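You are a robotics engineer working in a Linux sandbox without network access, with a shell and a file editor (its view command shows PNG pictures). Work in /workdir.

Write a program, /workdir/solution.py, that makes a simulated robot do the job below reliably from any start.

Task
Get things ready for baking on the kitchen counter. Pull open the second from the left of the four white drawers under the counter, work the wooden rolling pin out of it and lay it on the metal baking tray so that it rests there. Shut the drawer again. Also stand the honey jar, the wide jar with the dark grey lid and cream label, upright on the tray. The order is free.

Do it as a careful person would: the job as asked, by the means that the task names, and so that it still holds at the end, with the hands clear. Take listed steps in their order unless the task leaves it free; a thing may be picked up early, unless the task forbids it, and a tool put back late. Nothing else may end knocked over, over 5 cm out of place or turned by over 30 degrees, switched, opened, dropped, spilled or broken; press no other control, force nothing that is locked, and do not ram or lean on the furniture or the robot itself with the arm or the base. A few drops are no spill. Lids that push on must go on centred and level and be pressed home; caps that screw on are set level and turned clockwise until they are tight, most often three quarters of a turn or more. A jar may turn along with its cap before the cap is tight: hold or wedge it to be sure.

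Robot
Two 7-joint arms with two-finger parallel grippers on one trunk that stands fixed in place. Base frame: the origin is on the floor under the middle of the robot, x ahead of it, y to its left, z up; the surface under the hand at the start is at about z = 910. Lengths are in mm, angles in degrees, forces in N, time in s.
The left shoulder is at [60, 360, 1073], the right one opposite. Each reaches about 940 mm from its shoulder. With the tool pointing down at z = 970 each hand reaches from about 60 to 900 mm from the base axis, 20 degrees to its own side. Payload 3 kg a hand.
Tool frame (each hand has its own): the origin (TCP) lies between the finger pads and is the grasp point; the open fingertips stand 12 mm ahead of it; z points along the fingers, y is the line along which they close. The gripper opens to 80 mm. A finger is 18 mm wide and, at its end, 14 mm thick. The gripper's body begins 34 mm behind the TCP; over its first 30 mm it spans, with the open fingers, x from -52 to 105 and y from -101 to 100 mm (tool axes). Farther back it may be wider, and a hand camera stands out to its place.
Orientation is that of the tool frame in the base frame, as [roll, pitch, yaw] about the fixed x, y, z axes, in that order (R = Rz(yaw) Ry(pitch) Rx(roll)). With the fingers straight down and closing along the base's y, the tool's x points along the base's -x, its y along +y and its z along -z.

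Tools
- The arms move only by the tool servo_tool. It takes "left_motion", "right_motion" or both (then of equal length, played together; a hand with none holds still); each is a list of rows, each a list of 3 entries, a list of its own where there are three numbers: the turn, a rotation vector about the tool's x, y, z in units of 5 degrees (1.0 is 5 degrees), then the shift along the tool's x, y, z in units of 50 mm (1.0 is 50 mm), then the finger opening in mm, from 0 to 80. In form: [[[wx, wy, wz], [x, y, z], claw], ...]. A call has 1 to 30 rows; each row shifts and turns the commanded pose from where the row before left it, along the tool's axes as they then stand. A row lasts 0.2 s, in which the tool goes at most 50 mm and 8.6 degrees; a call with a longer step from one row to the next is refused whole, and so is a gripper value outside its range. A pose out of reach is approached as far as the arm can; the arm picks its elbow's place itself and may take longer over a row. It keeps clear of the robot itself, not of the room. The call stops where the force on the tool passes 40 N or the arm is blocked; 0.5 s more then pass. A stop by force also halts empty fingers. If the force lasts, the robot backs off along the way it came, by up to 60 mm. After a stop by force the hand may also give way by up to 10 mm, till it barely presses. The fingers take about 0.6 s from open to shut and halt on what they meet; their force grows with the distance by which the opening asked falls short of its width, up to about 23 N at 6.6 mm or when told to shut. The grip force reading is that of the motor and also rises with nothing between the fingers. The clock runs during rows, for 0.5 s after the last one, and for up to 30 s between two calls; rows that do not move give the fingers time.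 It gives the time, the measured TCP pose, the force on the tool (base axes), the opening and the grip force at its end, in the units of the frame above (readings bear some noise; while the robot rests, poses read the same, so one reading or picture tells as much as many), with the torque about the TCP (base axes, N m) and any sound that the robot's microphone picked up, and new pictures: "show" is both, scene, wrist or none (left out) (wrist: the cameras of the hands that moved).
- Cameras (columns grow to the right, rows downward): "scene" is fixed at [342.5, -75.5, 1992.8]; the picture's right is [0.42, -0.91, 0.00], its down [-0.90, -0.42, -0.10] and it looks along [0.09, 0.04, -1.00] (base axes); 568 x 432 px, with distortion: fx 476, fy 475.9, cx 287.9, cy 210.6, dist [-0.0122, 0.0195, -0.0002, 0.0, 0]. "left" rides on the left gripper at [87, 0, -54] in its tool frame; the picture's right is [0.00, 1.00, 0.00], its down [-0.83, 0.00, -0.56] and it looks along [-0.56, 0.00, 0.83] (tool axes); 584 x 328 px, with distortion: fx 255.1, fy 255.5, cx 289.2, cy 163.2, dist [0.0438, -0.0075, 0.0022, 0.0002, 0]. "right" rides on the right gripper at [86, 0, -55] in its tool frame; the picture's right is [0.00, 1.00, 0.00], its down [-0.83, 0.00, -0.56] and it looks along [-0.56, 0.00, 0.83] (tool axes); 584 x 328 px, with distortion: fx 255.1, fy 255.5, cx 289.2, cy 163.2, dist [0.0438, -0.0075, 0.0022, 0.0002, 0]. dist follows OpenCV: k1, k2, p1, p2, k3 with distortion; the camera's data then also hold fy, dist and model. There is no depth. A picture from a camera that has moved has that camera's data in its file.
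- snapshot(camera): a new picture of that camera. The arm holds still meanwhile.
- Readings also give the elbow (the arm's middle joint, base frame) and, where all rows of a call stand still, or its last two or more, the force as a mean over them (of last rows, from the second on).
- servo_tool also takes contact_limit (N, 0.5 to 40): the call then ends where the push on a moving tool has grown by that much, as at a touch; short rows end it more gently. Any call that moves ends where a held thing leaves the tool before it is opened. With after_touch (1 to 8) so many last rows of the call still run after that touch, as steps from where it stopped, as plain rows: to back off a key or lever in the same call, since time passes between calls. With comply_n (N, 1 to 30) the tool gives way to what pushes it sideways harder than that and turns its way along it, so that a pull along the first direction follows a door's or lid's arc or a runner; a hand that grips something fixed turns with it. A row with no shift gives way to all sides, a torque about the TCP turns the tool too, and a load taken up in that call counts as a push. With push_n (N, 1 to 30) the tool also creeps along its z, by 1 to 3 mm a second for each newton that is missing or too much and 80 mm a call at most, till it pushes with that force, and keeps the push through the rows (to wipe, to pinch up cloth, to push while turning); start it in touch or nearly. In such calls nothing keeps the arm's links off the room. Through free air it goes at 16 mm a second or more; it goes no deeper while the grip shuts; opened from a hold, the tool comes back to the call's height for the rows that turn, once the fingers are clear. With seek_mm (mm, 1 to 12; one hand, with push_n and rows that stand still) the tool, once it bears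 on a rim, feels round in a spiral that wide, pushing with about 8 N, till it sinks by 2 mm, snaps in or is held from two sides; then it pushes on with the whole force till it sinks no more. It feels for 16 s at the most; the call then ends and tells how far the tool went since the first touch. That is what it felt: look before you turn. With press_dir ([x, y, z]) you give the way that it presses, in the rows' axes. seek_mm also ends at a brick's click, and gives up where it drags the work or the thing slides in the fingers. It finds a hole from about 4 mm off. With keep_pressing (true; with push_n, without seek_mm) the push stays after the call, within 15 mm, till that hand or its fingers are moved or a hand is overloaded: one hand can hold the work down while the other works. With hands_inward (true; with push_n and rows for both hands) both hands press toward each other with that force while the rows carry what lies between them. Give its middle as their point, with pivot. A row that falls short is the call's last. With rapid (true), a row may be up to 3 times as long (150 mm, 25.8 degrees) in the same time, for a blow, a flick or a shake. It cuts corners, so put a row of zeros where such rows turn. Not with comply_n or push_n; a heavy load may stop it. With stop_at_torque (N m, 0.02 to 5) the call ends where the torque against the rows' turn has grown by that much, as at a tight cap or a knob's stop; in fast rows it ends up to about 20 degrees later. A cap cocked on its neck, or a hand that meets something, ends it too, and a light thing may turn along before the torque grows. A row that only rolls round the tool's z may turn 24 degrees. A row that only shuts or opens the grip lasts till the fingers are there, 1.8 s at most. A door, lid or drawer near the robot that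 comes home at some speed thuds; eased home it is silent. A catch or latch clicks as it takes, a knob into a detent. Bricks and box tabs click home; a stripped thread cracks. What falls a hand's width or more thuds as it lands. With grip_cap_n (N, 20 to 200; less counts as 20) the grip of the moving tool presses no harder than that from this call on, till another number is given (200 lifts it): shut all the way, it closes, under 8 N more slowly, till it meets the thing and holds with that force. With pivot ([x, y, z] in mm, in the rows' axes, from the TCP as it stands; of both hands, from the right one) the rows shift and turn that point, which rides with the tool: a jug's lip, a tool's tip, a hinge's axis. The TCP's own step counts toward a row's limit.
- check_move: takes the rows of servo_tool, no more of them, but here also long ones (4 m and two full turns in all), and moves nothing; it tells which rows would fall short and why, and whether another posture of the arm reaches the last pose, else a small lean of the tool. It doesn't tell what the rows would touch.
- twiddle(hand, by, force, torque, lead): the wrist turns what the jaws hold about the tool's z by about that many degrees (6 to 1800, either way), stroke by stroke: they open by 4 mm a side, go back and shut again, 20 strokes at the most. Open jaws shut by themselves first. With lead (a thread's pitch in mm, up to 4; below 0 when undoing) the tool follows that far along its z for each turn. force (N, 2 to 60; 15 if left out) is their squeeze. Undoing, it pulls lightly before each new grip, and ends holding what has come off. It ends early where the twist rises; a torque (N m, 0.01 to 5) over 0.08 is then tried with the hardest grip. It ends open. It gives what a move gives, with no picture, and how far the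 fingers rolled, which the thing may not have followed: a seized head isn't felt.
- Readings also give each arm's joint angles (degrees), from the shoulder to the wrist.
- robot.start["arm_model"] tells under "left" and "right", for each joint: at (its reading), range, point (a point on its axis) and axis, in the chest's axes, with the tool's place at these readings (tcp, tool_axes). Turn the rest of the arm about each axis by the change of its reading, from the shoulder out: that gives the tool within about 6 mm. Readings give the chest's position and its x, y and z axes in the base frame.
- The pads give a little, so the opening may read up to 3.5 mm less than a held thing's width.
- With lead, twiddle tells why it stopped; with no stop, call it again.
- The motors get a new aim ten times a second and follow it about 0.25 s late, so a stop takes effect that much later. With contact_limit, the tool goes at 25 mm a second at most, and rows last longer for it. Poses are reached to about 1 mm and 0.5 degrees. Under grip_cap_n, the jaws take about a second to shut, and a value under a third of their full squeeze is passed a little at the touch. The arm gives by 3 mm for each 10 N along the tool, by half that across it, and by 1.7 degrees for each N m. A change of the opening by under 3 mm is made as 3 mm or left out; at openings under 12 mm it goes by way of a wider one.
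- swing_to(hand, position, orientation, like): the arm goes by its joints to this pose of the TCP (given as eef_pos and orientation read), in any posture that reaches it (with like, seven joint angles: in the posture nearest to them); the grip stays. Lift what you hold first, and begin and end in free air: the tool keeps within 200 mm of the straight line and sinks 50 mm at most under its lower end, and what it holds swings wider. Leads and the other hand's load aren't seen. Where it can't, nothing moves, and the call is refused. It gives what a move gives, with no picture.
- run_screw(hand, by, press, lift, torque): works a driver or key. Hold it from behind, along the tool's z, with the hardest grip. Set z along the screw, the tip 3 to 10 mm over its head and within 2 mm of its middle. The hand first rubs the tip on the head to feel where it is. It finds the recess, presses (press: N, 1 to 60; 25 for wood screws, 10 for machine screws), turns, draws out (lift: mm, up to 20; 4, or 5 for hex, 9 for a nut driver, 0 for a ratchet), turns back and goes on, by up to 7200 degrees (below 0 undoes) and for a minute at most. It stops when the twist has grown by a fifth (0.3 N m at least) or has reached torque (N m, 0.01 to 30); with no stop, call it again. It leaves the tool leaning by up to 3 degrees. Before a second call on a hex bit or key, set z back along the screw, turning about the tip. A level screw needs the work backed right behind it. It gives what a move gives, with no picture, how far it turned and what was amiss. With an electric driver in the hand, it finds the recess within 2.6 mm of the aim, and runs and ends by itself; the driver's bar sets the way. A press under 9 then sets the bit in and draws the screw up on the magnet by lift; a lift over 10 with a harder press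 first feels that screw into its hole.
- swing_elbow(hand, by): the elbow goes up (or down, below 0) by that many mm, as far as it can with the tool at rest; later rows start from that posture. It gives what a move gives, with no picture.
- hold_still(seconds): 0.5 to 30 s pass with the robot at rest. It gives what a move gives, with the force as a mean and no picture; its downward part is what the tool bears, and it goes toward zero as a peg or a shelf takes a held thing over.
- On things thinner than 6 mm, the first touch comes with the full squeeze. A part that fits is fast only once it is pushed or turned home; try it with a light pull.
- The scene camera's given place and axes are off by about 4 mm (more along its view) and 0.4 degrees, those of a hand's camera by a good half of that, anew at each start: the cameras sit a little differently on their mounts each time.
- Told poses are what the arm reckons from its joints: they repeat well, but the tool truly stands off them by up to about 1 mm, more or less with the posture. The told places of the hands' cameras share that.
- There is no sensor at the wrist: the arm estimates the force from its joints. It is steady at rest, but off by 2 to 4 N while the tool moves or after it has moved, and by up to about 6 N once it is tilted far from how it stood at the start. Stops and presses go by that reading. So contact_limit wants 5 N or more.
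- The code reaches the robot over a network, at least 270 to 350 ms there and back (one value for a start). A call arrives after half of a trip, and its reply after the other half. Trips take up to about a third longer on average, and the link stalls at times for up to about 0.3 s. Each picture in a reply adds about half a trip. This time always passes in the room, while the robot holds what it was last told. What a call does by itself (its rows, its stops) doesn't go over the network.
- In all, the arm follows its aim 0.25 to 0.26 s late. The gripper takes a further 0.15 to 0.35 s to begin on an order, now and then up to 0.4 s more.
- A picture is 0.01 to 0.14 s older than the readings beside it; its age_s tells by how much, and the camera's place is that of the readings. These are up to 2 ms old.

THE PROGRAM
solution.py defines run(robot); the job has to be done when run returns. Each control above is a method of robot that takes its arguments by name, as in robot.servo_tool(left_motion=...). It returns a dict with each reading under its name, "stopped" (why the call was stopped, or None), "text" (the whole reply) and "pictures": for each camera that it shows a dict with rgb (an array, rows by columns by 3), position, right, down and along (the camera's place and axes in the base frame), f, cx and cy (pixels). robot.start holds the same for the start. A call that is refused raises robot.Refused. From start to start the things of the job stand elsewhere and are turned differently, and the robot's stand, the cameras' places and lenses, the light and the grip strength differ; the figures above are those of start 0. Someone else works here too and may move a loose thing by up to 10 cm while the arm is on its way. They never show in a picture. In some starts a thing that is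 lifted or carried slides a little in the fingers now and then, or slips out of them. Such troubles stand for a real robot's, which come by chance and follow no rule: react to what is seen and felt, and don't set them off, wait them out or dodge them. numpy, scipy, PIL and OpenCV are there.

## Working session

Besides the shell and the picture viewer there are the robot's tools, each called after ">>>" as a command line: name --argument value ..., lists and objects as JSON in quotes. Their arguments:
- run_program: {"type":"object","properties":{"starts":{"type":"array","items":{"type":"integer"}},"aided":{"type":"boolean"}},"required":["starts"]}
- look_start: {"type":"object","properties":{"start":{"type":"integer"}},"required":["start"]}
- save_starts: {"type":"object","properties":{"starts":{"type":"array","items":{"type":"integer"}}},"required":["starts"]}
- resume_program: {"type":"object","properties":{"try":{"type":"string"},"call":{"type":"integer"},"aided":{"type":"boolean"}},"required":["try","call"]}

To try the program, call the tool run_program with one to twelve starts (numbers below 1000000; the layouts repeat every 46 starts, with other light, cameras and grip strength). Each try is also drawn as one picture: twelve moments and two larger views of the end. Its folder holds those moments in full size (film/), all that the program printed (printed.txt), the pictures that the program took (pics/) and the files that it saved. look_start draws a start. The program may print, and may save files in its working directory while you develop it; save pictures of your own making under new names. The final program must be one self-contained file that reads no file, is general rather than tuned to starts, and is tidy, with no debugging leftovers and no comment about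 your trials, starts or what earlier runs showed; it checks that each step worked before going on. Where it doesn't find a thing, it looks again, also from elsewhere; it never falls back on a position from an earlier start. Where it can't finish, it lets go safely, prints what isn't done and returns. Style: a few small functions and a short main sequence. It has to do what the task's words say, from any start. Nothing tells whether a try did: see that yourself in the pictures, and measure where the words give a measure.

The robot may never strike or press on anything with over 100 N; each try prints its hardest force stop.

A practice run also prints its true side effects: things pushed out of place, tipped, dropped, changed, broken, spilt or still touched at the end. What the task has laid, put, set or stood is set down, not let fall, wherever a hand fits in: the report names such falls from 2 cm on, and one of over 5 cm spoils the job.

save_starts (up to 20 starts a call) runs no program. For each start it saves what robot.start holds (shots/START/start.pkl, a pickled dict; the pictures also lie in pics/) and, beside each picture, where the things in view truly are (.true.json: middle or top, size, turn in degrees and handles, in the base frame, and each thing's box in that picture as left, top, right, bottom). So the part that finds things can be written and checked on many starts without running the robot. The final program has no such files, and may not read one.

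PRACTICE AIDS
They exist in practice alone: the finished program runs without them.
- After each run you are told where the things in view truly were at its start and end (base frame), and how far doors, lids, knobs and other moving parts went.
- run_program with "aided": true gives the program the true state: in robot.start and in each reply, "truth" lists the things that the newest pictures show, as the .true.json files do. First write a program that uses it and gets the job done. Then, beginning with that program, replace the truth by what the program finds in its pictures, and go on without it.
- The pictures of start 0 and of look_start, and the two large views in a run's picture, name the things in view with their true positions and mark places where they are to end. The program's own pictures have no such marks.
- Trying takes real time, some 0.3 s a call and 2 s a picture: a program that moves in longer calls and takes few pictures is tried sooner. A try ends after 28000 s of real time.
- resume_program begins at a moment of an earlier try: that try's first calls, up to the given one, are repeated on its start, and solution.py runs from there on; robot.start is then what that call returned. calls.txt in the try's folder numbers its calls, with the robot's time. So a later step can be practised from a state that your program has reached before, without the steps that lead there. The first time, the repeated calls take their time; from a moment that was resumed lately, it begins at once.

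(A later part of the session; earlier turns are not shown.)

>>> run_program --starts '[0,1,2,3,5,8,9,10,11,12,13,33]' --aided true

```text
start 0: the program ran to its end; ended at 265 s after 109 calls; force stops 0; side effects: none; picture: runs/017_start0/film.png
truly, at the start (base frame, mm): second counter drawer middle [671.0, 163.0, 731.0], slid to 0.0 (shut 0.0, open 370.0); baking tray middle [623.0, 52.0, 922.0], turned -44.0 degrees; jar of honey middle [864.0, -160.0, 962.0], turned 19.0 degrees; rice cooker lid middle [840.0, -440.0, 1135.0], turned -90.0 degrees; rice cooker lever middle [683.0, -462.0, 974.0], slid to -0.0 (shut 0.0, open 16.0); rice cooker pot middle [840.0, -440.0, 1033.0], turned -90.0 degrees; rice cooker middle [834.0, -441.0, 1005.0], turned -82.0 degrees; jug of lemonade middle [943.0, 290.0, 995.0], turned 110.0 degrees
truly, at the end (base frame, mm): second counter drawer middle [671.0, 163.0, 731.0], slid to 0.3 (shut 0.0, open 370.0); rolling pin middle [603.0, 29.0, 946.0], turned 45.0 degrees; baking tray middle [639.0, 52.0, 922.0], turned -46.0 degrees; jar of honey middle [733.0, 25.0, 966.0], turned 66.0 degrees
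truly, parts that move: second counter drawer slides from 0 (shut) to 370 (open) mm: 0 at the start, 0 to 295.5 on the way, 0.3 at the end; rice cooker lever slides from 0 (shut) to 16 (open) mm: -0 at the start, -0 to -0 on the way, -0 at the end; third counter drawer slides from 0 (shut) to 370 (open) mm: 0 at the start, 0 to 0 on the way, 0 at the end; first counter drawer slides from 0 (shut) to 370 (open) mm: 0 at the start, 0 to 0 on the way, 0 at the end; second counter door turns from 0 (shut) to 100 (open) degrees: 0 at the start, 0 to 0 on the way, 0 at the end

start 1: the program ran to its end; ended at 259 s after 109 calls; force stops 0; side effects: none; picture: runs/017_start1/film.png
truly, at the start (base frame, mm): second counter drawer middle [748.0, 271.0, 731.0], slid to 0.0 (shut 0.0, open 370.0); baking tray middle [810.0, 75.0, 922.0], turned -49.0 degrees; jar of honey middle [916.0, 319.0, 962.0], turned 48.0 degrees; jug of lemonade middle [850.0, 554.0, 995.0], turned 155.0 degrees
truly, at the end (base frame, mm): second counter drawer middle [748.0, 271.0, 731.0], slid to -0.0 (shut 0.0, open 370.0); rolling pin middle [770.0, 50.0, 946.0], turned 41.0 degrees; baking tray middle [810.0, 75.0, 922.0], turned -49.0 degrees; jar of honey middle [909.0, 42.0, 966.0], turned 28.0 degrees
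truly, parts that move: second counter drawer slides from 0 (shut) to 370 (open) mm: 0 at the start, 0 to 349.8 on the way, -0 at the end; third counter drawer slides from 0 (shut) to 370 (open) mm: 0 at the start, 0 to 0 on the way, 0 at the end; rice cooker lever slides from 0 (shut) to 16 (open) mm: -0 at the start, -0 to -0 on the way, -0 at the end; first counter drawer slides from 0 (shut) to 370 (open) mm: 0 at the start, 0 to 0 on the way, 0 at the end; second counter door turns from 0 (shut) to 100 (open) degrees: 0 at the start, 0 to 0 on the way, 0 at the end
shut_drawer: the drawer did not shut
shut_drawer: the drawer did not shut

start 2: the program ran to its end; ended at 282 s after 113 calls; force stops 0; side effects: none; picture: runs/017_start2/film.png
truly, at the start (base frame, mm): second counter drawer middle [771.0, 112.0, 731.0], slid to 0.0 (shut 0.0, open 370.0); baking tray middle [701.0, -179.0, 922.0], turned -1.0 degrees; jar of honey middle [961.0, -218.0, 962.0], turned -19.0 degrees; rice cooker lever middle [783.0, -512.0, 974.0], slid to -0.0 (shut 0.0, open 16.0); jug of lemonade middle [1043.0, 240.0, 995.0], turned 110.0 degrees; bottle of vanilla essence middle [1000.0, 0.0, 965.0], turned -75.0 degrees
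truly, at the end (base frame, mm): second counter drawer middle [770.0, 112.0, 731.0], slid to 0.5 (shut 0.0, open 370.0); rolling pin middle [694.0, -139.0, 946.0], turned -90.0 degrees; baking tray middle [701.0, -179.0, 922.0], turned -1.0 degrees; jar of honey middle [799.0, -237.0, 966.0], turned 1.0 degrees
truly, parts that move: second counter drawer slides from 0 (shut) to 370 (open) mm: 0 at the start, 0 to 348.9 on the way, 0.5 at the end; rice cooker lever slides from 0 (shut) to 16 (open) mm: -0 at the start, -0 to -0 on the way, -0 at the end; third counter drawer slides from 0 (shut) to 370 (open) mm: 0 at the start, 0 to 0 on the way, 0 at the end; fourth counter drawer slides from 0 (shut) to 370 (open) mm: 0 at the start, 0 to 0 on the way, 0 at the end; first counter drawer slides from 0 (shut) to 370 (open) mm: 0 at the start, 0 to 0 on the way, 0 at the end; second counter door turns from 0 (shut) to 100 (open) degrees: 0 at the start, 0 to 0 on the way, 0 at the end
shut_drawer: the drawer did not shut

start 3: the program ran to its end; ended at 263 s after 107 calls; force stops 0; side effects: none; picture: runs/017_start3/film.png
truly, at the start (base frame, mm): second counter drawer middle [721.0, 162.0, 731.0], slid to 0.0 (shut 0.0, open 370.0); baking tray middle [668.0, 54.0, 922.0], turned 99.0 degrees; jar of honey middle [881.0, -136.0, 962.0], turned 160.0 degrees; rice cooker lever middle [733.0, -462.0, 974.0], slid to -0.0 (shut 0.0, open 16.0); rice cooker lid middle [890.0, -440.0, 1135.0], turned -90.0 degrees
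truly, at the end (base frame, mm): second counter drawer middle [721.0, 162.0, 731.0], slid to 0.1 (shut 0.0, open 370.0); rolling pin middle [624.0, 59.0, 946.0], turned -171.0 degrees; baking tray middle [668.0, 54.0, 922.0], turned 99.0 degrees; jar of honey middle [736.0, -27.0, 966.0], turned 171.0 degrees
truly, parts that move: second counter drawer slides from 0 (shut) to 370 (open) mm: 0 at the start, 0 to 345.3 on the way, 0.1 at the end; rice cooker lever slides from 0 (shut) to 16 (open) mm: -0 at the start, -0 to -0 on the way, -0 at the end; third counter drawer slides from 0 (shut) to 370 (open) mm: 0 at the start, 0 to 0 on the way, 0 at the end; first counter drawer slides from 0 (shut) to 370 (open) mm: 0 at the start, 0 to 0 on the way, 0 at the end; second counter door turns from 0 (shut) to 100 (open) degrees: 0 at the start, 0 to 0 on the way, 0 at the end
shut_drawer: the drawer did not shut
shut_drawer: the drawer did not shut

start 5: the program ran to its end; ended at 241 s after 103 calls; force stops 0; side effects: none; picture: runs/017_start5/film.png
truly, at the start (base frame, mm): second counter drawer middle [771.0, 112.0, 731.0], slid to 0.2 (shut 0.0, open 370.0); baking tray middle [738.0, 16.0, 922.0], turned 154.0 degrees; jar of honey middle [919.0, -210.0, 962.0], turned 128.0 degrees
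truly, at the end (base frame, mm): second counter drawer middle [771.0, 112.0, 731.0], slid to 0.0 (shut 0.0, open 370.0); rolling pin middle [709.0, -17.0, 946.0], turned 64.0 degrees; baking tray middle [738.0, 16.0, 922.0], turned 154.0 degrees; jar of honey middle [847.0, 24.0, 966.0], turned 144.0 degrees
truly, parts that move: second counter drawer slides from 0 (shut) to 370 (open) mm: 0.2 at the start, 0 to 353.8 on the way, 0 at the end; rice cooker lever slides from 0 (shut) to 16 (open) mm: -0 at the start, -0 to -0 on the way, -0 at the end; third counter drawer slides from 0 (shut) to 370 (open) mm: 0 at the start, 0 to 0 on the way, 0 at the end; fourth counter drawer slides from 0 (shut) to 370 (open) mm: 0 at the start, 0 to 0 on the way, 0 at the end; first counter drawer slides from 0 (shut) to 370 (open) mm: 0 at the start, 0 to 0 on the way, 0 at the end; second counter door turns from 0 (shut) to 100 (open) degrees: 0 at the start, 0 to 0 on the way, 0 at the end

start 8: the program ran to its end; ended at 222 s after 99 calls; force stops 0; side effects: none; picture: runs/017_start8/film.png
truly, at the start (base frame, mm): second counter drawer middle [671.0, 112.0, 731.0], slid to 0.0 (shut 0.0, open 370.0); baking tray middle [622.0, -84.0, 922.0], turned -75.0 degrees; jar of honey middle [853.0, -182.0, 962.0], turned 78.0 degrees; jug of lemonade middle [943.0, 240.0, 995.0], turned 110.0 degrees; rice cooker lever middle [683.0, -512.0, 974.0], slid to -0.0 (shut 0.0, open 16.0); rice cooker lid middle [840.0, -490.0, 1135.0], turned -90.0 degrees; cumin jar middle [880.0, -80.0, 955.0], turned -75.0 degrees; bottle of vanilla essence middle [900.0, 0.0, 965.0], turned -75.0 degrees; tin of peas middle [970.0, 105.0, 952.0], turned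 -75.0 degrees; bottle of soy sauce middle [960.0, -210.0, 1027.0], turned -75.0 degrees; rice cooker pot middle [840.0, -490.0, 1033.0], turned -90.0 degrees; rice cooker middle [834.0, -491.0, 1005.0], turned -82.0 degrees
truly, at the end (base frame, mm): second counter drawer middle [342.0, 112.0, 731.0], slid to 328.9 (shut 0.0, open 370.0); baking tray middle [622.0, -84.0, 922.0], turned -75.0 degrees; jar of honey middle [701.0, -155.0, 966.0], turned 81.0 degrees; rice cooker lever middle [683.0, -512.0, 974.0], slid to -0.0 (shut 0.0, open 16.0)
truly, parts that move: second counter drawer slides from 0 (shut) to 370 (open) mm: 0 at the start, 0 to 329.9 on the way, 328.9 at the end; rice cooker lever slides from 0 (shut) to 16 (open) mm: -0 at the start, -0 to -0 on the way, -0 at the end; third counter drawer slides from 0 (shut) to 370 (open) mm: 0 at the start, 0 to 0 on the way, 0 at the end; first counter drawer slides from 0 (shut) to 370 (open) mm: 0 at the start, 0 to 0 on the way, 0 at the end; second counter door turns from 0 (shut) to 100 (open) degrees: 0 at the start, 0 to 0 on the way, 0 at the end
lay_pin: the right arm was stopped short
lay_pin: the pin was not found in the drawer
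shut_drawer: the right arm was stopped short
shut_drawer: the right arm was stopped short

start 9: the program ran to its end; ended at 268 s after 114 calls; force stops 0; side effects: none; picture: runs/017_start9/film.png
truly, at the start (base frame, mm): second counter drawer middle [671.0, 112.0, 731.0], slid to 0.0 (shut 0.0, open 370.0); baking tray middle [571.0, -122.0, 922.0], turned 82.0 degrees; jar of honey middle [854.0, -202.0, 962.0], turned 79.0 degrees; rice cooker lever middle [683.0, -512.0, 974.0], slid to -0.0 (shut 0.0, open 16.0); rice cooker lid middle [840.0, -490.0, 1135.0], turned -90.0 degrees; rice cooker pot middle [840.0, -490.0, 1033.0], turned -90.0 degrees; rice cooker middle [834.0, -491.0, 1005.0], turned -82.0 degrees
truly, at the end (base frame, mm): second counter drawer middle [671.0, 112.0, 731.0], slid to 0.1 (shut 0.0, open 370.0); rolling pin middle [528.0, -100.0, 946.0], turned -9.0 degrees; baking tray middle [571.0, -122.0, 922.0], turned 82.0 degrees; jar of honey middle [608.0, -222.0, 966.0], turned 82.0 degrees; rice cooker lever middle [683.0, -512.0, 974.0], slid to -0.0 (shut 0.0, open 16.0)
truly, parts that move: second counter drawer slides from 0 (shut) to 370 (open) mm: 0 at the start, 0 to 299.8 on the way, 0.1 at the end; rice cooker lever slides from 0 (shut) to 16 (open) mm: -0 at the start, -0 to -0 on the way, -0 at the end; third counter drawer slides from 0 (shut) to 370 (open) mm: 0 at the start, 0 to 0 on the way, 0 at the end; first counter drawer slides from 0 (shut) to 370 (open) mm: 0 at the start, 0 to 0 on the way, 0 at the end; second counter door turns from 0 (shut) to 100 (open) degrees: 0 at the start, 0 to 0 on the way, 0 at the end

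start 10: the program ran to its end; ended at 242 s after 104 calls; force stops 0; side effects: none; picture: runs/017_start10/film.png
truly, at the start (base frame, mm): second counter drawer middle [721.0, 162.0, 731.0], slid to 0.0 (shut 0.0, open 370.0); baking tray middle [659.0, -23.0, 922.0], turned 91.0 degrees; jar of honey middle [832.0, 18.0, 962.0], turned 3.0 degrees; rice cooker lever middle [733.0, -462.0, 974.0], slid to -0.0 (shut 0.0, open 16.0); rice cooker lid middle [890.0, -440.0, 1135.0], turned -90.0 degrees
truly, at the end (base frame, mm): second counter drawer middle [721.0, 162.0, 731.0], slid to 0.1 (shut 0.0, open 370.0); rolling pin middle [611.0, -13.0, 946.0], turned 1.0 degrees; baking tray middle [659.0, -23.0, 922.0], turned 91.0 degrees; jar of honey middle [712.0, -113.0, 966.0], turned -10.0 degrees
truly, parts that move: second counter drawer slides from 0 (shut) to 370 (open) mm: 0 at the start, 0 to 346 on the way, 0.1 at the end; rice cooker lever slides from 0 (shut) to 16 (open) mm: -0 at the start, -0 to -0 on the way, -0 at the end; third counter drawer slides from 0 (shut) to 370 (open) mm: 0 at the start, 0 to 0 on the way, 0 at the end; first counter drawer slides from 0 (shut) to 370 (open) mm: 0 at the start, 0 to 0 on the way, 0 at the end; second counter door turns from 0 (shut) to 100 (open) degrees: 0 at the start, 0 to 0 on the way, 0 at the end

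start 11: the program ran to its end; ended at 248 s after 105 calls; force stops 0; side effects: none; picture: runs/017_start11/film.png
truly, at the start (base frame, mm): second counter drawer middle [771.0, 162.0, 731.0], slid to 0.0 (shut 0.0, open 370.0); baking tray middle [757.0, 74.0, 922.0], turned -172.0 degrees; jar of honey middle [941.0, -203.0, 962.0], turned 127.0 degrees; rice cooker lever middle [783.0, -462.0, 974.0], slid to -0.0 (shut 0.0, open 16.0)
truly, at the end (base frame, mm): second counter drawer middle [771.0, 162.0, 731.0], slid to -0.0 (shut 0.0, open 370.0); rolling pin middle [741.0, 117.0, 946.0], turned 97.0 degrees; baking tray middle [757.0, 74.0, 922.0], turned -172.0 degrees; jar of honey middle [859.0, 37.0, 966.0], turned -162.0 degrees
truly, parts that move: second counter drawer slides from 0 (shut) to 370 (open) mm: 0 at the start, 0 to 356.9 on the way, -0 at the end; rice cooker lever slides from 0 (shut) to 16 (open) mm: -0 at the start, -0 to -0 on the way, -0 at the end; fourth counter drawer slides from 0 (shut) to 370 (open) mm: 0 at the start, 0 to 0 on the way, 0 at the end; third counter drawer slides from 0 (shut) to 370 (open) mm: 0 at the start, 0 to 0 on the way, 0 at the end; first counter drawer slides from 0 (shut) to 370 (open) mm: 0 at the start, 0 to 0 on the way, 0 at the end; second counter door turns from 0 (shut) to 100 (open) degrees: 0 at the start, 0 to 0 on the way, 0 at the end

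start 12: the program ran to its end; ended at 250 s after 103 calls; force stops 0; side effects: none; picture: runs/017_start12/film.png
truly, at the start (base frame, mm): second counter drawer middle [771.0, 113.0, 731.0], slid to 0.0 (shut 0.0, open 370.0); baking tray middle [755.0, 6.0, 922.0], turned 146.0 degrees; jar of honey middle [937.0, -244.0, 962.0], turned -91.0 degrees
truly, at the end (base frame, mm): second counter drawer middle [771.0, 113.0, 731.0], slid to 0.0 (shut 0.0, open 370.0); rolling pin middle [727.0, -31.0, 946.0], turned -124.0 degrees; baking tray middle [755.0, 6.0, 922.0], turned 146.0 degrees; jar of honey middle [865.0, -5.0, 966.0], turned -42.0 degrees
truly, parts that move: second counter drawer slides from 0 (shut) to 370 (open) mm: 0 at the start, 0 to 354.9 on the way, 0 at the end; rice cooker lever slides from 0 (shut) to 16 (open) mm: -0 at the start, -0 to -0 on the way, -0 at the end; third counter drawer slides from 0 (shut) to 370 (open) mm: 0 at the start, 0 to 0 on the way, 0 at the end; fourth counter drawer slides from 0 (shut) to 370 (open) mm: 0 at the start, 0 to 0 on the way, 0 at the end; first counter drawer slides from 0 (shut) to 370 (open) mm: 0 at the start, 0 to 0 on the way, 0 at the end; second counter door turns from 0 (shut) to 100 (open) degrees: 0 at the start, 0 to 0 on the way, 0 at the end

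start 13: the program ran to its end; ended at 282 s after 113 calls; force stops 0; side effects: none; picture: runs/017_start13/film.png
truly, at the start (base frame, mm): second counter drawer middle [771.0, 113.0, 731.0], slid to 0.0 (shut 0.0, open 370.0); baking tray middle [720.0, -38.0, 922.0], turned 125.0 degrees; jar of honey middle [968.0, -231.0, 962.0], turned -83.0 degrees; rice cooker lever middle [783.0, -512.0, 974.0], slid to -0.0 (shut 0.0, open 16.0); rice cooker lid middle [940.0, -490.0, 1135.0], turned -90.0 degrees; rice cooker pot middle [940.0, -490.0, 1033.0], turned -90.0 degrees; cumin jar middle [980.0, -80.0, 955.0], turned -75.0 degrees; rice cooker middle [934.0, -491.0, 1005.0], turned -82.0 degrees; bottle of soy sauce middle [1060.0, -210.0, 1027.0], turned -75.0 degrees; third counter drawer middle [771.0, -202.0, 731.0], slid to 0.0 (shut 0.0, open 370.0)
truly, at the end (base frame, mm): second counter drawer middle [771.0, 113.0, 731.0], slid to 0.0 (shut 0.0, open 370.0); rolling pin middle [679.0, -56.0, 946.0], turned -146.0 degrees; baking tray middle [720.0, -38.0, 922.0], turned 125.0 degrees; jar of honey middle [816.0, -82.0, 966.0], turned -31.0 degrees
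truly, parts that move: second counter drawer slides from 0 (shut) to 370 (open) mm: 0 at the start, 0 to 350.1 on the way, 0 at the end; rice cooker lever slides from 0 (shut) to 16 (open) mm: -0 at the start, -0 to -0 on the way, -0 at the end; third counter drawer slides from 0 (shut) to 370 (open) mm: 0 at the start, 0 to 0 on the way, 0 at the end; fourth counter drawer slides from 0 (shut) to 370 (open) mm: 0 at the start, 0 to 0 on the way, 0 at the end; first counter drawer slides from 0 (shut) to 370 (open) mm: 0 at the start, 0 to 0 on the way, 0 at the end; second counter door turns from 0 (shut) to 100 (open) degrees: 0 at the start, 0 to 0 on the way, 0 at the end
shut_drawer: the drawer did not shut

start 33: the program ran to its end; ended at 254 s after 118 calls; force stops 0; side effects: none; picture: runs/017_start33/film.png
truly, at the start (base frame, mm): second counter drawer middle [660.0, -359.0, 731.0], slid to 0.0 (shut 0.0, open 370.0); baking tray middle [521.0, -380.0, 922.0], turned 140.0 degrees; jar of honey middle [567.0, -686.0, 962.0], turned 147.0 degrees; rice cooker lid middle [354.0, -905.0, 1135.0], turned -135.0 degrees; rice cooker lever middle [227.0, -810.0, 974.0], slid to -0.0 (shut 0.0, open 16.0); rice cooker pot middle [354.0, -905.0, 1033.0], turned -135.0 degrees; cumin jar middle [672.0, -643.0, 955.0], turned -120.0 degrees; rice cooker middle [349.0, -901.0, 1005.0], turned -127.0 degrees; bottle of soy sauce middle [637.0, -792.0, 1027.0], turned -120.0 degrees; jar of instant coffee middle [714.0, -714.0, 972.0], turned -120.0 degrees; bottle of vanilla essence middle [743.0, -601.0, 965.0], turned -120.0 degrees; third counter drawer middle [437.0, -582.0, 731.0], slid to 0.0 (shut 0.0, open 370.0)
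truly, at the end (base frame, mm): second counter drawer middle [660.0, -359.0, 731.0], slid to -0.0 (shut 0.0, open 370.0); rolling pin middle [705.0, -404.0, 724.0], turned -116.0 degrees; baking tray middle [528.0, -386.0, 922.0], turned 137.0 degrees; jar of honey middle [529.0, -457.0, 966.0], turned 162.0 degrees; rice cooker lid middle [354.0, -905.0, 1135.0], turned -135.0 degrees; rice cooker lever middle [227.0, -810.0, 974.0], slid to -0.0 (shut 0.0, open 16.0)
truly, parts that move: second counter drawer slides from 0 (shut) to 370 (open) mm: 0 at the start, 0 to 326.7 on the way, -0 at the end; rice cooker lever slides from 0 (shut) to 16 (open) mm: -0 at the start, -0 to -0 on the way, -0 at the end; third counter drawer slides from 0 (shut) to 370 (open) mm: 0 at the start, 0 to 0 on the way, 0 at the end; fourth counter drawer slides from 0 (shut) to 370 (open) mm: 0 at the start, 0 to 0 on the way, 0 at the end; first counter drawer slides from 0 (shut) to 370 (open) mm: 0 at the start, 0 to 0 on the way, 0 at the end; second counter door turns from 0 (shut) to 100 (open) degrees: 0 at the start, 0 to 0 on the way, 0 at the end
stand_jar: the right arm was stopped short
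lay_pin: the right arm was stopped short
lay_pin: the right arm was stopped short
```

```bash
cd /workdir; ls; cat p1.py
```

```text
col.py
dev.py
devlib.py
e1.py
e2.py
e3.py
e4.py
e5.py
e6.py
e7.py
e8.py
e9.py
geo.py
kin.py
lg.py
lst.py
mk.sh
mk2.sh
mont.py
p1.py
p2.py
p3.py
pics
pv.py
runs
sh.py
shim.py
shots
shp.py
solution.py
start0
t1.py
t10.py
t11.py
t12.py
t13.py
t14.py
t15.py
t2.py
t3.py
t4.py
t5.py
t6.py
t7.py
t8.py
t9.py
tr.py
v
"""Stand the honey jar on the baking tray, fetch the rolling pin from the drawer onto it, shut the drawer.

Lengths are in mm and angles in degrees. The cabinet's frame has its origin on the floor under the
knob of the shut drawer, x into the counter and y to the left; the drawer's frame slides out with it.
"""
import itertools

import cv2
import numpy as np
from scipy.spatial.transform import Rotation

# Sizes of the furniture and of the things.
COUNTER_TOP, COUNTER_UNDERSIDE = 910, 830
FRONT_X, FRONT_WIDTH, FRONT_FOOT, KNOB_Z = 23, 315, 676, 760
DRAWER_PANEL_X, DRAWER_PANEL_TOP, DRAWER_TRAVEL = 41, 824, 355
DRAWER_FLOOR, DRAWER_HALF_WIDTH, DRAWER_INSIDE_X = 701, 123, 49
TRAY_HALF, TRAY_FLOOR, TRAY_RIM = np.array([150, 110]), 917, 935
JAR_RADIUS, JAR_HEIGHT, LID_RADIUS = 34, 105, 31
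BARREL_RADIUS, BARREL_HALF, HANDLE_RADIUS, PIN_HALF = 23, 110, 10, 180
COOKER_LID_Z, COOKER_LID_RADIUS, COOKER_RADIUS = 1115, 125, 157
ROBOT_TABLE_X = 180

BRIGHT, WARM, GREEN = range(3)
UP = np.array([0., 0., 1.])
FIXED = (0, 0, 1)


# ---------------------------------------------------------------- geometry

def turn(axis, angle):
    return Rotation.from_euler(axis, angle, degrees=True).as_matrix()


def placed(poses, points):
    """The points (m, 3) carried by each of the level poses (n, 3: x, y, yaw), as (n, m, 3)."""
    x, y, yaw = np.asarray(poses, float).T[:, :, None]
    cos, sin = np.cos(np.radians(yaw)), np.sin(np.radians(yaw))
    px, py, pz = np.asarray(points, float).T
    return np.stack([x + cos * px - sin * py, y + sin * px + cos * py, pz + 0 * x], -1)


class Frame:
    """A level frame, given by its origin and yaw in the base frame."""

    def __init__(self, x, y, yaw):
        self.origin, self.yaw, self.axes = np.array([x, y, 0.]), yaw, turn('z', yaw)

    def __call__(self, x, y, z=0.):
        return self.origin + self.axes @ [x, y, z]

    def spread(self, points):
        return points @ self.axes.T + self.origin

    def local(self, points):
        return (np.asarray(points) - self.origin) @ self.axes

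    def shifted(self, x, y, yaw=0.):
        return Frame(*self(x, y)[:2], self.yaw + yaw)

    def compose(self, poses):
        """Level poses given in this frame, in the base frame."""
        return np.c_[poses[:, :2] @ self.axes[:2, :2].T + self.origin[:2], poses[:, 2] + self.yaw]


def bearing(vector):
    return np.degrees(np.arctan2(vector[1], vector[0]))


def lattice(*axes):
    return np.array(list(itertools.product(*axes)), float)


# ---------------------------------------------------------------- seeing

class View:
    """A picture as layers of log brightness, warmth and greenness that can be read at places in the room."""

    def __init__(self, camera, covered=()):
        self.camera, self.eye = camera, np.array(camera['position'], float)
        red, green, blue = cv2.split(np.log(cv2.GaussianBlur(camera['rgb'].astype(np.float32), (0, 0), .7) + 4))
        layers = cv2.merge([(red + green + blue) / 3, red - blue, green - (red + blue) / 2])
        self.layers = cv2.resize(layers, None, fx=2, fy=2)
        hidden = np.ones(self.layers.shape[:2], np.uint8)
        hidden[2:-2, 2:-2] = 0
        for corners in covered:
            cv2.fillConvexPoly(hidden, cv2.convexHull(np.stack(self.pixels(corners), -1)), 1)
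        self.layers[hidden > 0] = np.nan

    def pixels(self, points):
        cam = self.camera
        x, y, depth = np.moveaxis((points - self.eye) @ np.transpose([cam['right'], cam['down'], cam['along']]), -1, 0)
        x, y = x / np.maximum(depth, 1), y / np.maximum(depth, 1)
        k1, k2, p1, p2, k3 = cam['dist']
        r2 = np.minimum(x * x + y * y, 3)
        gain = 1 + r2 * (k1 + r2 * (k2 + r2 * k3))
        u = cam['cx'] + cam['f'] * (x * gain + 2 * p1 * x * y + p2 * (r2 + 2 * x * x))
        v = cam['cy'] + cam['fy'] * (y * gain + 2 * p2 * x * y + p1 * (r2 + 2 * y * y))
        return (2 * u + 1).astype(np.int32), (2 * v + 1).astype(np.int32)

    def at(self, points, layer=slice(None)):
        """The layers' values where the points show; NaN where they don't."""
        u, v = self.pixels(points)
        rows, columns = self.layers.shape[:2]
        return self.layers[v.clip(0, rows - 1), u.clip(0, columns - 1), layer]


def seen_mean(values, least=1):
    """Mean of the seen values along the last axis, as if `least` of them had been seen at the fewest."""
    return np.nansum(values, -1) / np.maximum(np.isfinite(values).sum(-1), least)


def contrast(views, poses, high, low, layer, full):
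    """For each pose, how well the layer is greater at the points `high` than at `low`: -1 to 1."""
    high, low = placed(poses, high), placed(poses, low)
    steps = [np.clip((view.at(high, layer) - view.at(low, layer)) / full, -1, 1) for view in views]
    return seen_mean(np.stack(steps, -1))


def best_fit(score, *spans, seeds=4):
    """Where the score peaks, and the peak: a grid over the spans (low, high, step), then ever finer ones."""
    grid = lattice(*[np.arange(low, high + step / 2, step) for low, high, step in spans])
    values = np.concatenate([score(part) for part in np.array_split(grid, len(grid) // 1500 + 1)])
    around = lattice(*[(0, -1, 1, -2, 2) if high > low else (0,) for low, high, _ in spans]) * [s[2] for s in spans]
    peaks = []
    for best in grid[np.argsort(-values)[:seeds]]:
        for scale in (.5, .5, .25, .12):
            values = score(best + scale * around)
            best = best + scale * around[values.argmax()]
        peaks.append((best, values.max()))
    return max(peaks, key=lambda peak: peak[1])


def dark_line(views, poses, points, across):
    return np.minimum(*[contrast(views, poses, points + side * np.array(across), points, BRIGHT, .5) for side in (-1, 1)])


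def counter_edge_score(views, poses):
    """The wooden edge against the white fronts, and the gap under the drawers."""
    along = np.arange(-780, 480, 15)
    edge = lattice([0], along, [COUNTER_UNDERSIDE])
    wood = contrast(views, poses, edge + [5, 0, 0], edge - [5, 0, 0], WARM, .25)
    return wood.mean(1) + dark_line(views, poses, lattice([FRONT_X], along, [FRONT_FOOT]), [0, 0, 12]).mean(1)


def fronts_score(views, poses):
    """The gaps between the drawer fronts, and the green post to the left of the first."""
    heights = np.arange(690, 790, 8)
    gaps = lattice([FRONT_X], FRONT_WIDTH * np.array([-1.5, -.5, .5, 1.5]), heights)
    post = lattice([FRONT_X], 1.5 * FRONT_WIDTH + np.array([15, 40]), heights)
    green = contrast(views, poses, post, post - [0, 60, 0], GREEN, .25)
    return dark_line(views, poses, gaps, [0, 7, 0]).mean(1) + green.mean(1)


def find_cabinet(views):
    """The cabinet's frame, and whether the views leave no doubt of it."""
    def facing(lines):
        yaw, distance = lines.T
        return np.c_[distance * np.cos(np.radians(yaw)), distance * np.sin(np.radians(yaw)), yaw]
    line, edge = best_fit(lambda lines: counter_edge_score(views, facing(lines)), (-80, 80, 1), (330, 800, 4))
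    counter = Frame(*facing(line[None])[0])
    shift, fronts = best_fit(lambda shifts: fronts_score(views, counter.compose(shifts)), FIXED, (-700, 700, 2), FIXED)
    note('cabinet', edge, fronts)
    return counter.shifted(*shift), edge > .7 and fronts > .9


def refine_cabinet(view, cabinet):
    """The cabinet's frame from a close view of the gaps beside the shut drawer; None if they aren't there."""
    gaps = lattice([FRONT_X], [-FRONT_WIDTH / 2, FRONT_WIDTH / 2], np.arange(690, 810, 3))

    def score(shifts):
        poses = cabinet.compose(shifts)
        return sum(contrast([view], poses, gaps + [0, side, 0], gaps, BRIGHT, 1.5) for side in (-7, -5, 5, 7)).mean(1)
    shift, value = best_fit(score, (-14, 14, 2), (-14, 14, 2), FIXED)
    note('front', *shift, value)
    return cabinet.shifted(*shift) if value > .5 else None


def find_opening(view, cabinet):
    """How far the drawer is out, by the line between its white front and its wooden inside; None if unseen."""
    edge = lattice([DRAWER_PANEL_X], np.arange(-110, 111, 10), [DRAWER_PANEL_TOP])

    def score(shifts):
        return contrast([view], cabinet.compose(shifts), edge + [3, 0, 0], edge - [3, 0, 0], WARM, .6).mean(1)
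    shift, value = best_fit(score, (-380, -55, 1), FIXED, FIXED)
    note('opening', -shift[0], value)
    return -shift[0] if value > .4 else None


def tray_outline(inset):
    long, short = TRAY_HALF - inset
    return np.r_[lattice(np.linspace(-125, 125, 11), [-short, short], [TRAY_RIM - 2]),
                 lattice([-long, long], np.linspace(-85, 85, 8), [TRAY_RIM - 2])]


def tray_score(views, poses, width):
    """A grey rectangle of the tray's size on the wooden counter."""
    return contrast(views, poses, tray_outline(-width), tray_outline(width), WARM, .25).mean(1)


def refine_tray(views, rough, scope):
    spans = (-scope, scope, scope / 5), (-scope, scope, scope / 5), (-.4 * scope, .4 * scope, scope / 10)
    shift, value = best_fit(lambda shifts: tray_score(views, rough.compose(shifts), 5), *spans)
    return rough.shifted(*shift), value


def search_area(cabinet, near, step):
    """Spans over the whole counter, or over a hand's width or so around a place."""
    if near is None:
        return (20, 520, step), (-600, 350, step)
    return [(middle - 125, middle + 125, step) for middle in cabinet.local([*near[:2], 0])[:2]]


def find_tray(views, cabinet, near=None):
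    """The tray's frame, and how well it fits."""
    rough, _ = best_fit(lambda shifts: tray_score(views, cabinet.compose(shifts), 14), *search_area(cabinet, near, 14), (0, 174, 6))
    return refine_tray(views, cabinet.shifted(*rough), 15)


def ring(radius, z, count=24):
    angles = np.linspace(0, 2 * np.pi, count, endpoint=False)
    return np.c_[radius * np.cos(angles), radius * np.sin(angles), np.full(count, z)]


def ramp(values, low, high):
    return np.clip((values - low) / (high - low), 0, 1)


def wood_colour(view, cabinet):
    counter = lattice(np.arange(20, 480, 20), np.arange(-450, 200, 20), [COUNTER_TOP])
    return np.nanmedian(view.at(cabinet.spread(counter)), 0)


def jar_score(view, wood, spots, width):
    """A dark grey disc at the lid's height with a sharp rim, over a warm-coloured body where that shows."""
    poses = np.c_[spots, bearing((view.eye[:2] - spots).T)]
    top = COUNTER_TOP + JAR_HEIGHT
    lid = view.at(placed(poses, np.r_[ring(LID_RADIUS - 7, top, 12), ring(10, top, 4)])) - wood
    grey = (ramp(-lid[..., BRIGHT], .1, .3) * ramp(-lid[..., WARM], .04, .12) * ramp(lid[..., WARM], -.7, -.5)
            * ramp(-abs(lid[..., GREEN] + .04), -.12, -.06))
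    step = view.at(placed(poses, ring(LID_RADIUS + width, top))) - view.at(placed(poses, ring(LID_RADIUS - width, top)))
    rim = np.tanh(abs(step[..., BRIGHT]) / .5 + step[..., WARM] / .2)
    side = lattice([JAR_RADIUS - 3], [-14, 0, 14], COUNTER_TOP + np.array([30, 50, 70]))
    body = seen_mean(ramp(view.at(placed(poses, side), WARM) - wood[WARM], -.12, -.02))
    from_above = 1 - ramp((np.linalg.norm(view.eye[:2] - spots, axis=1) - LID_RADIUS) / (view.eye[2] - top), .15, .3)
    return grey.mean(1) * rim.mean(1) * np.maximum(body, from_above)


def find_jar(views, cabinet, near=None):
    """Where the honey jar stands (x, y); None if it is not seen."""
    woods = [wood_colour(view, cabinet) for view in views]

    def score(spots, width):
        spots = spots @ cabinet.axes[:2, :2].T + cabinet.origin[:2]
        return seen_mean(np.stack([jar_score(*pair, spots, width) for pair in zip(views, woods)], -1), min(2, len(views)))
    rough, value = best_fit(lambda spots: score(spots, 5), *search_area(cabinet, near, 5))
    spot, _ = best_fit(lambda spots: score(spots, 1.5), *[(c - 6, c + 6, 1) for c in rough])
    note('jar', value)
    return cabinet(*spot)[:2] if value > .3 else None


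def find_cooker(views, cabinet):
    """The middle (x, y) of the rice cooker, by its bluish glass lid in a cream rim."""
    woods = [wood_colour(view, cabinet) for view in views]
    inner, outer = ring(COOKER_LID_RADIUS - 15, COOKER_LID_Z + 4), ring(COOKER_LID_RADIUS + 15, COOKER_LID_Z - 15)

    def score(spots):
        poses = cabinet.compose(np.c_[spots, np.zeros(len(spots))])
        lid = np.concatenate([view.at(placed(poses, inner * [.7, .7, 1])) - wood for view, wood in zip(views, woods)], 1)
        blue = ramp(-lid[..., WARM], .2, .35) * ramp(-abs(lid[..., GREEN]), -.12, -.06)
        return seen_mean(blue, 12) * contrast(views, poses, outer, inner, WARM, .4).mean(1)
    spot, value = best_fit(score, (100, 520, 10), (-800, 500, 10))
    note('cooker', value)
    return cabinet(*spot)[:2] if value > .25 else None


def pin_axis(yaw, pitch=0.):
    yaw, pitch = np.radians(yaw), np.radians(pitch)
    return np.stack([np.cos(yaw) * np.cos(pitch), np.sin(yaw) * np.cos(pitch), -np.sin(pitch)], -1)


def pin_score(view, middles, axes):
    """The pin's outline: lighter or warmer inside than just beyond, along its sides and at the barrel's ends."""
    across = np.cross(view.eye - middles, axes)
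    across /= np.linalg.norm(across, axis=1, keepdims=True)
    facing = np.cross(axes, across)

    def step(inside, outside):
        a, b = [view.at(middles[:, None] + places @ np.stack([axes, across, facing], 1)) for places in (inside, outside)]
        return np.tanh((a - b)[..., BRIGHT] / .3 + np.maximum((a - b)[..., WARM], 0) / .3)
    stations = np.r_[np.arange(-102, 103, 12), np.arange(120, 175, 10), -np.arange(120, 175, 10)]
    radii = np.where(abs(stations) < BARREL_HALF, BARREL_RADIUS, HANDLE_RADIUS)
    left, right = [step(np.c_[stations, side * radii * .6, radii * .8], np.c_[stations, side * (radii + 1.5), 0 * radii]) for side in (1, -1)]
    shoulders = lattice([-1, 1], [-17, -14, 14, 17], [1])
    ends = step(shoulders * [BARREL_HALF - 5, 1, 16], shoulders * [BARREL_HALF + 4, 1, 16])
    return seen_mean(left + right + np.minimum(left, right), 20) / 3 + seen_mean(ends, 4) / 5


def find_pin(views, frame, x, y, yaw, z, pitch=FIXED):
    """The pin's middle, yaw and pitch in the frame, searched over the spans given, and how well it fits."""
    def score(poses):
        middles, axes = frame.spread(poses[:, :3]), pin_axis(poses[:, 3] + frame.yaw, poses[:, 4])
        return np.mean([pin_score(view, middles, axes) for view in views], 0)
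    return best_fit(score, x, y, z, yaw, pitch)
```

```bash
cd /workdir; cat p2.py; cat shim.py; cat mk2.sh; cat lg.py; cat pv.py
```

```text
# ---------------------------------------------------------------- moving

class Trouble(Exception):
    """A step has not worked."""


def tool(heading, tilt=0., spin=0.):
    """Tool axes: fingers down, then tipped toward the heading. The camera is behind them, at spin 180 ahead."""
    return turn('z', heading) @ turn('y', -tilt) @ np.diag([-1., 1., -1.]) @ turn('z', spin)


class Arm:
    """One arm. A pose is (position, axes) of the tool in the base frame; a way is a series of poses."""
    CAMERA_PLACE, CAMERA_TILT = np.array([87., 0., -54.]), 34
    DOWN_POSTURE, REACHING_POSTURE = (0, -20, 0, 120, 0, 80, 0), (0, 10, 0, 100, 0, 20, -180)

    def __init__(self, robot, name):
        self.robot, self.name, self.side = robot, name, 1 if name == 'left' else -1
        self.shoulder = np.array([60., 360. * self.side, 1073.])
        self.reply, self.claw = robot.start, 80

    @property
    def pose(self):
        angles = self.reply[self.name + '_orientation']
        return np.array(self.reply[self.name + '_eef_pos']), Rotation.from_euler('xyz', angles, degrees=True).as_matrix()

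    @property
    def gap(self):
        return self.reply[self.name + '_finger_gap']

    def distance(self, place):
        return np.linalg.norm(place[:2] - self.shoulder[:2])

    def rows(self, way, step, angle):
        (position, axes), rows = self.pose, []
        for target, target_axes in way:
            spin = Rotation.from_matrix(axes.T @ target_axes).as_rotvec()
            count = int(max(np.linalg.norm(target - position) / step, np.degrees(np.linalg.norm(spin)) / angle)) + 1
            for _ in range(count):
                rows.append([list(np.degrees(spin) / count / 5), list((target - position) @ axes / count / 50), float(self.claw)])
                axes = axes @ Rotation.from_rotvec(spin / count).as_matrix()
            position = target
        return rows

    def reaches(self, *way):
        return 'every row is in reach' in self.robot.check_move(**{self.name + '_motion': self.rows(way, 4000, 360)})['text']

    def move(self, *way, step=45, **options):
        """Follow the way at `step` mm a row, and tell whether the tool got to its end."""
        rows = self.rows(way, step, np.clip(step / 4, 1.5, 8))
        for first in range(0, len(rows), 30):
            self.reply = self.robot.servo_tool(**{self.name + '_motion': rows[first:first + 30]}, **options)
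            if self.reply['stopped']:
                return False
        (position, axes), (target, target_axes) = self.pose, way[-1]
        return np.linalg.norm(position - target) < 8 and Rotation.from_matrix(axes.T @ target_axes).magnitude() < .06

    def go(self, *way, **options):
        if not self.move(*way, **options):
            raise Trouble(f'the {self.name} arm was stopped short')

    def grip(self, claw):
        self.claw = claw
        self.reply = self.robot.servo_tool(**{self.name + '_motion': [[[0, 0, 0], [0, 0, 0], float(claw)]] * 2})

    def swing(self, position, axes, posture):
        angles = Rotation.from_matrix(axes).as_euler('xyz', degrees=True)
        try:
            self.reply = self.robot.swing_to(hand=self.name, position=list(position), orientation=list(angles), like=list(posture))
        except self.robot.Refused:
            self.move((position, axes))

    def within_reach(self, position, limit):
        """The position, pulled toward the shoulder till it is no farther from it than the limit."""
        return position + (self.shoulder - position) * [1, 1, 0] * max(0, 1 - limit / self.distance(position))

    def park(self):
        place = np.array([330., 520. * self.side, 1250.])
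        if np.linalg.norm(self.pose[0] - place) > 20 and self.pose[0][2] > 1100:
            self.swing(place, tool(20 * self.side), self.DOWN_POSTURE)

    def aim(self, eye, target, limit=680):
        """Bring the camera to the eye, or as near to it as is handy, looking at the target."""
        position = eye
        for _ in range(3):
            sight = target - eye
            axes = tool(bearing(sight), np.degrees(np.arctan2(np.linalg.norm(sight[:2]), -sight[2])) - self.CAMERA_TILT)
            position = self.within_reach(eye - axes @ self.CAMERA_PLACE, limit)
            eye = position + axes @ self.CAMERA_PLACE
        self.move((position, axes))

    def boxes(self, *corners):
        position, axes = self.pose
        return [position + box @ axes.T for box in corners]

    def look(self, covered=()):
        """A view from the hand, leaving out its own fingers and the boxes given."""
        half = self.gap / 2
        finger = np.r_[lattice([-12, 12], [half - 1, half + 17], [14, -8]), lattice([-14, 14], [half, half + 28], [-34])]
        return View(self.robot.snapshot(camera=self.name)['pictures'][self.name], [*self.boxes(finger, finger * [1, -1, 1]), *covered])


import sys as _sys, time as _time
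def note(*a):
    print('  #', *[x if isinstance(x, str) else round(float(x), 2) for x in a])
_J = []
class _Log:
    def __init__(s, robot):
        s._r, s.start, s.Refused, s.n = robot, robot.start, robot.Refused, 0
        s.joints = _J
    def __getattr__(s, name):
        f = getattr(s._r, name)
        def call(**k):
            s.n += 1
            fr = _sys._getframe(1); who = []
            while fr and len(who) < 2:
                if fr.f_code.co_name not in ('move', 'go', 'call', '<genexpr>', '<listcomp>'): who.append(f'{fr.f_code.co_name}:{fr.f_lineno}')
                fr = fr.f_back
            try: r = f(**k)
            except s.Refused as e:
                print(s.n, name, who, 'REFUSED', e); raise
            h = k.get('hand') or k.get('camera') or ('left' if 'left_motion' in k else 'right')
            if name == 'check_move':
                if 'every row' not in r['text']: print(s.n, 'check', h, who[-1], r['text'][-150:].replace('\n', ' '))
            elif name == 'snapshot':
                print(s.n, 'snap', h, who[-1], *[(t['name'], t['centre'], t.get('yaw'), t.get('foot_top_z') if 'pin' in t['name'] else t.get('tilt'), t.get('now')) for t in r.get('truth', []) if t['name'] in ('rolling pin', 'jar of honey', 'baking tray', 'second counter drawer')])
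            else:
                print(s.n, name[:5], h, who[0] if who[0][:4] not in ('grip','swin') else who, r['clock'], r[h + '_eef_pos'], r[h + '_orientation'], 'F', r[h + '_contact_force'], 'gap', r[h + '_finger_gap'], r['stopped'] or '', *[l[l.find('can:') + 4:] for l in r['text'].split('\n') if 'out of reach' in l], ('SOUND ' + r['text'][r['text'].find('ound'):][:120]) if 'sound' in r['text'].lower() else '')
                s.joints.append((s.n, h, r[h + '_joint angles']))
            return r
        return call
_run = run
def run(robot):
    import io, contextlib
    buf = io.StringIO()
    try:
        with contextlib.redirect_stdout(buf): _run(_Log(robot))
    finally:
        open('log.txt', 'w').write(buf.getvalue()); open('joints.txt', 'w').write('\n'.join(map(str, _J)))
        print('\n'.join(l for l in buf.getvalue().split('\n') if l and not l[0].isdigit() and not l.startswith('  #')))
#!/bin/bash
cd /workdir; cat p1.py p2.py p3.py shim.py > solution.py; python -m pyflakes solution.py 2>/dev/null; python -c "import ast;ast.parse(open('solution.py').read())"
import sys,re
a,b=(int(sys.argv[2]),int(sys.argv[3])) if len(sys.argv)>3 else (0,10**6)
n=0; last={}
for l in open(f'/workdir/runs/{sys.argv[1]}/log.txt'):
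    if l[0].isdigit(): n=int(l.split()[0])
    if a<=n<=b:
        l=l.rstrip().replace(', ',' ').replace("'",'').replace(' None','').replace('second counter ','').replace('baking ','').replace(' of honey','').replace('rolling ','').replace('right','R').replace('left','L').replace('servo ','')
        if l[0].isdigit():
            l=re.sub(r'-?\d+\.\d+',lambda m:str(round(float(m.group()))),l)
            l=re.sub(r':\d+','',l).replace(' at its end (1 is at the shoulder)','').replace('; another posture of the arm reaches the last pose','; other').replace('the arm would meet the','meets').replace('the force on the tool changed by as much as was asked','touch').replace(' degrees','°').replace('short by ','')
            l=re.sub(r'; the commanded pose.*','',l); l=re.sub(r'(check \w \w+) .*?(\(row|row)',r'\1 \2',l); l=l.replace('[swing ','[').replace('[grip ','[g ')
            if ' snap ' in l:
                for m in re.findall(r'\((\w+) (\[.*?)\)',l):
                    if last.get(m[0])==m[1]: l=l.replace(f' ({m[0]} {m[1]})','')
                    last[m[0]]=m[1]
        print(l[:200])
import sys
from dev import *
from sh import sheet
run=sys.argv[1]; names=picnames(run)
sheet([f'/workdir/runs/{run}/pics/{names[int(n)]}.png' for n in sys.argv[4:]],'/workdir/v/t.png',int(sys.argv[2]),float(sys.argv[3]))
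```

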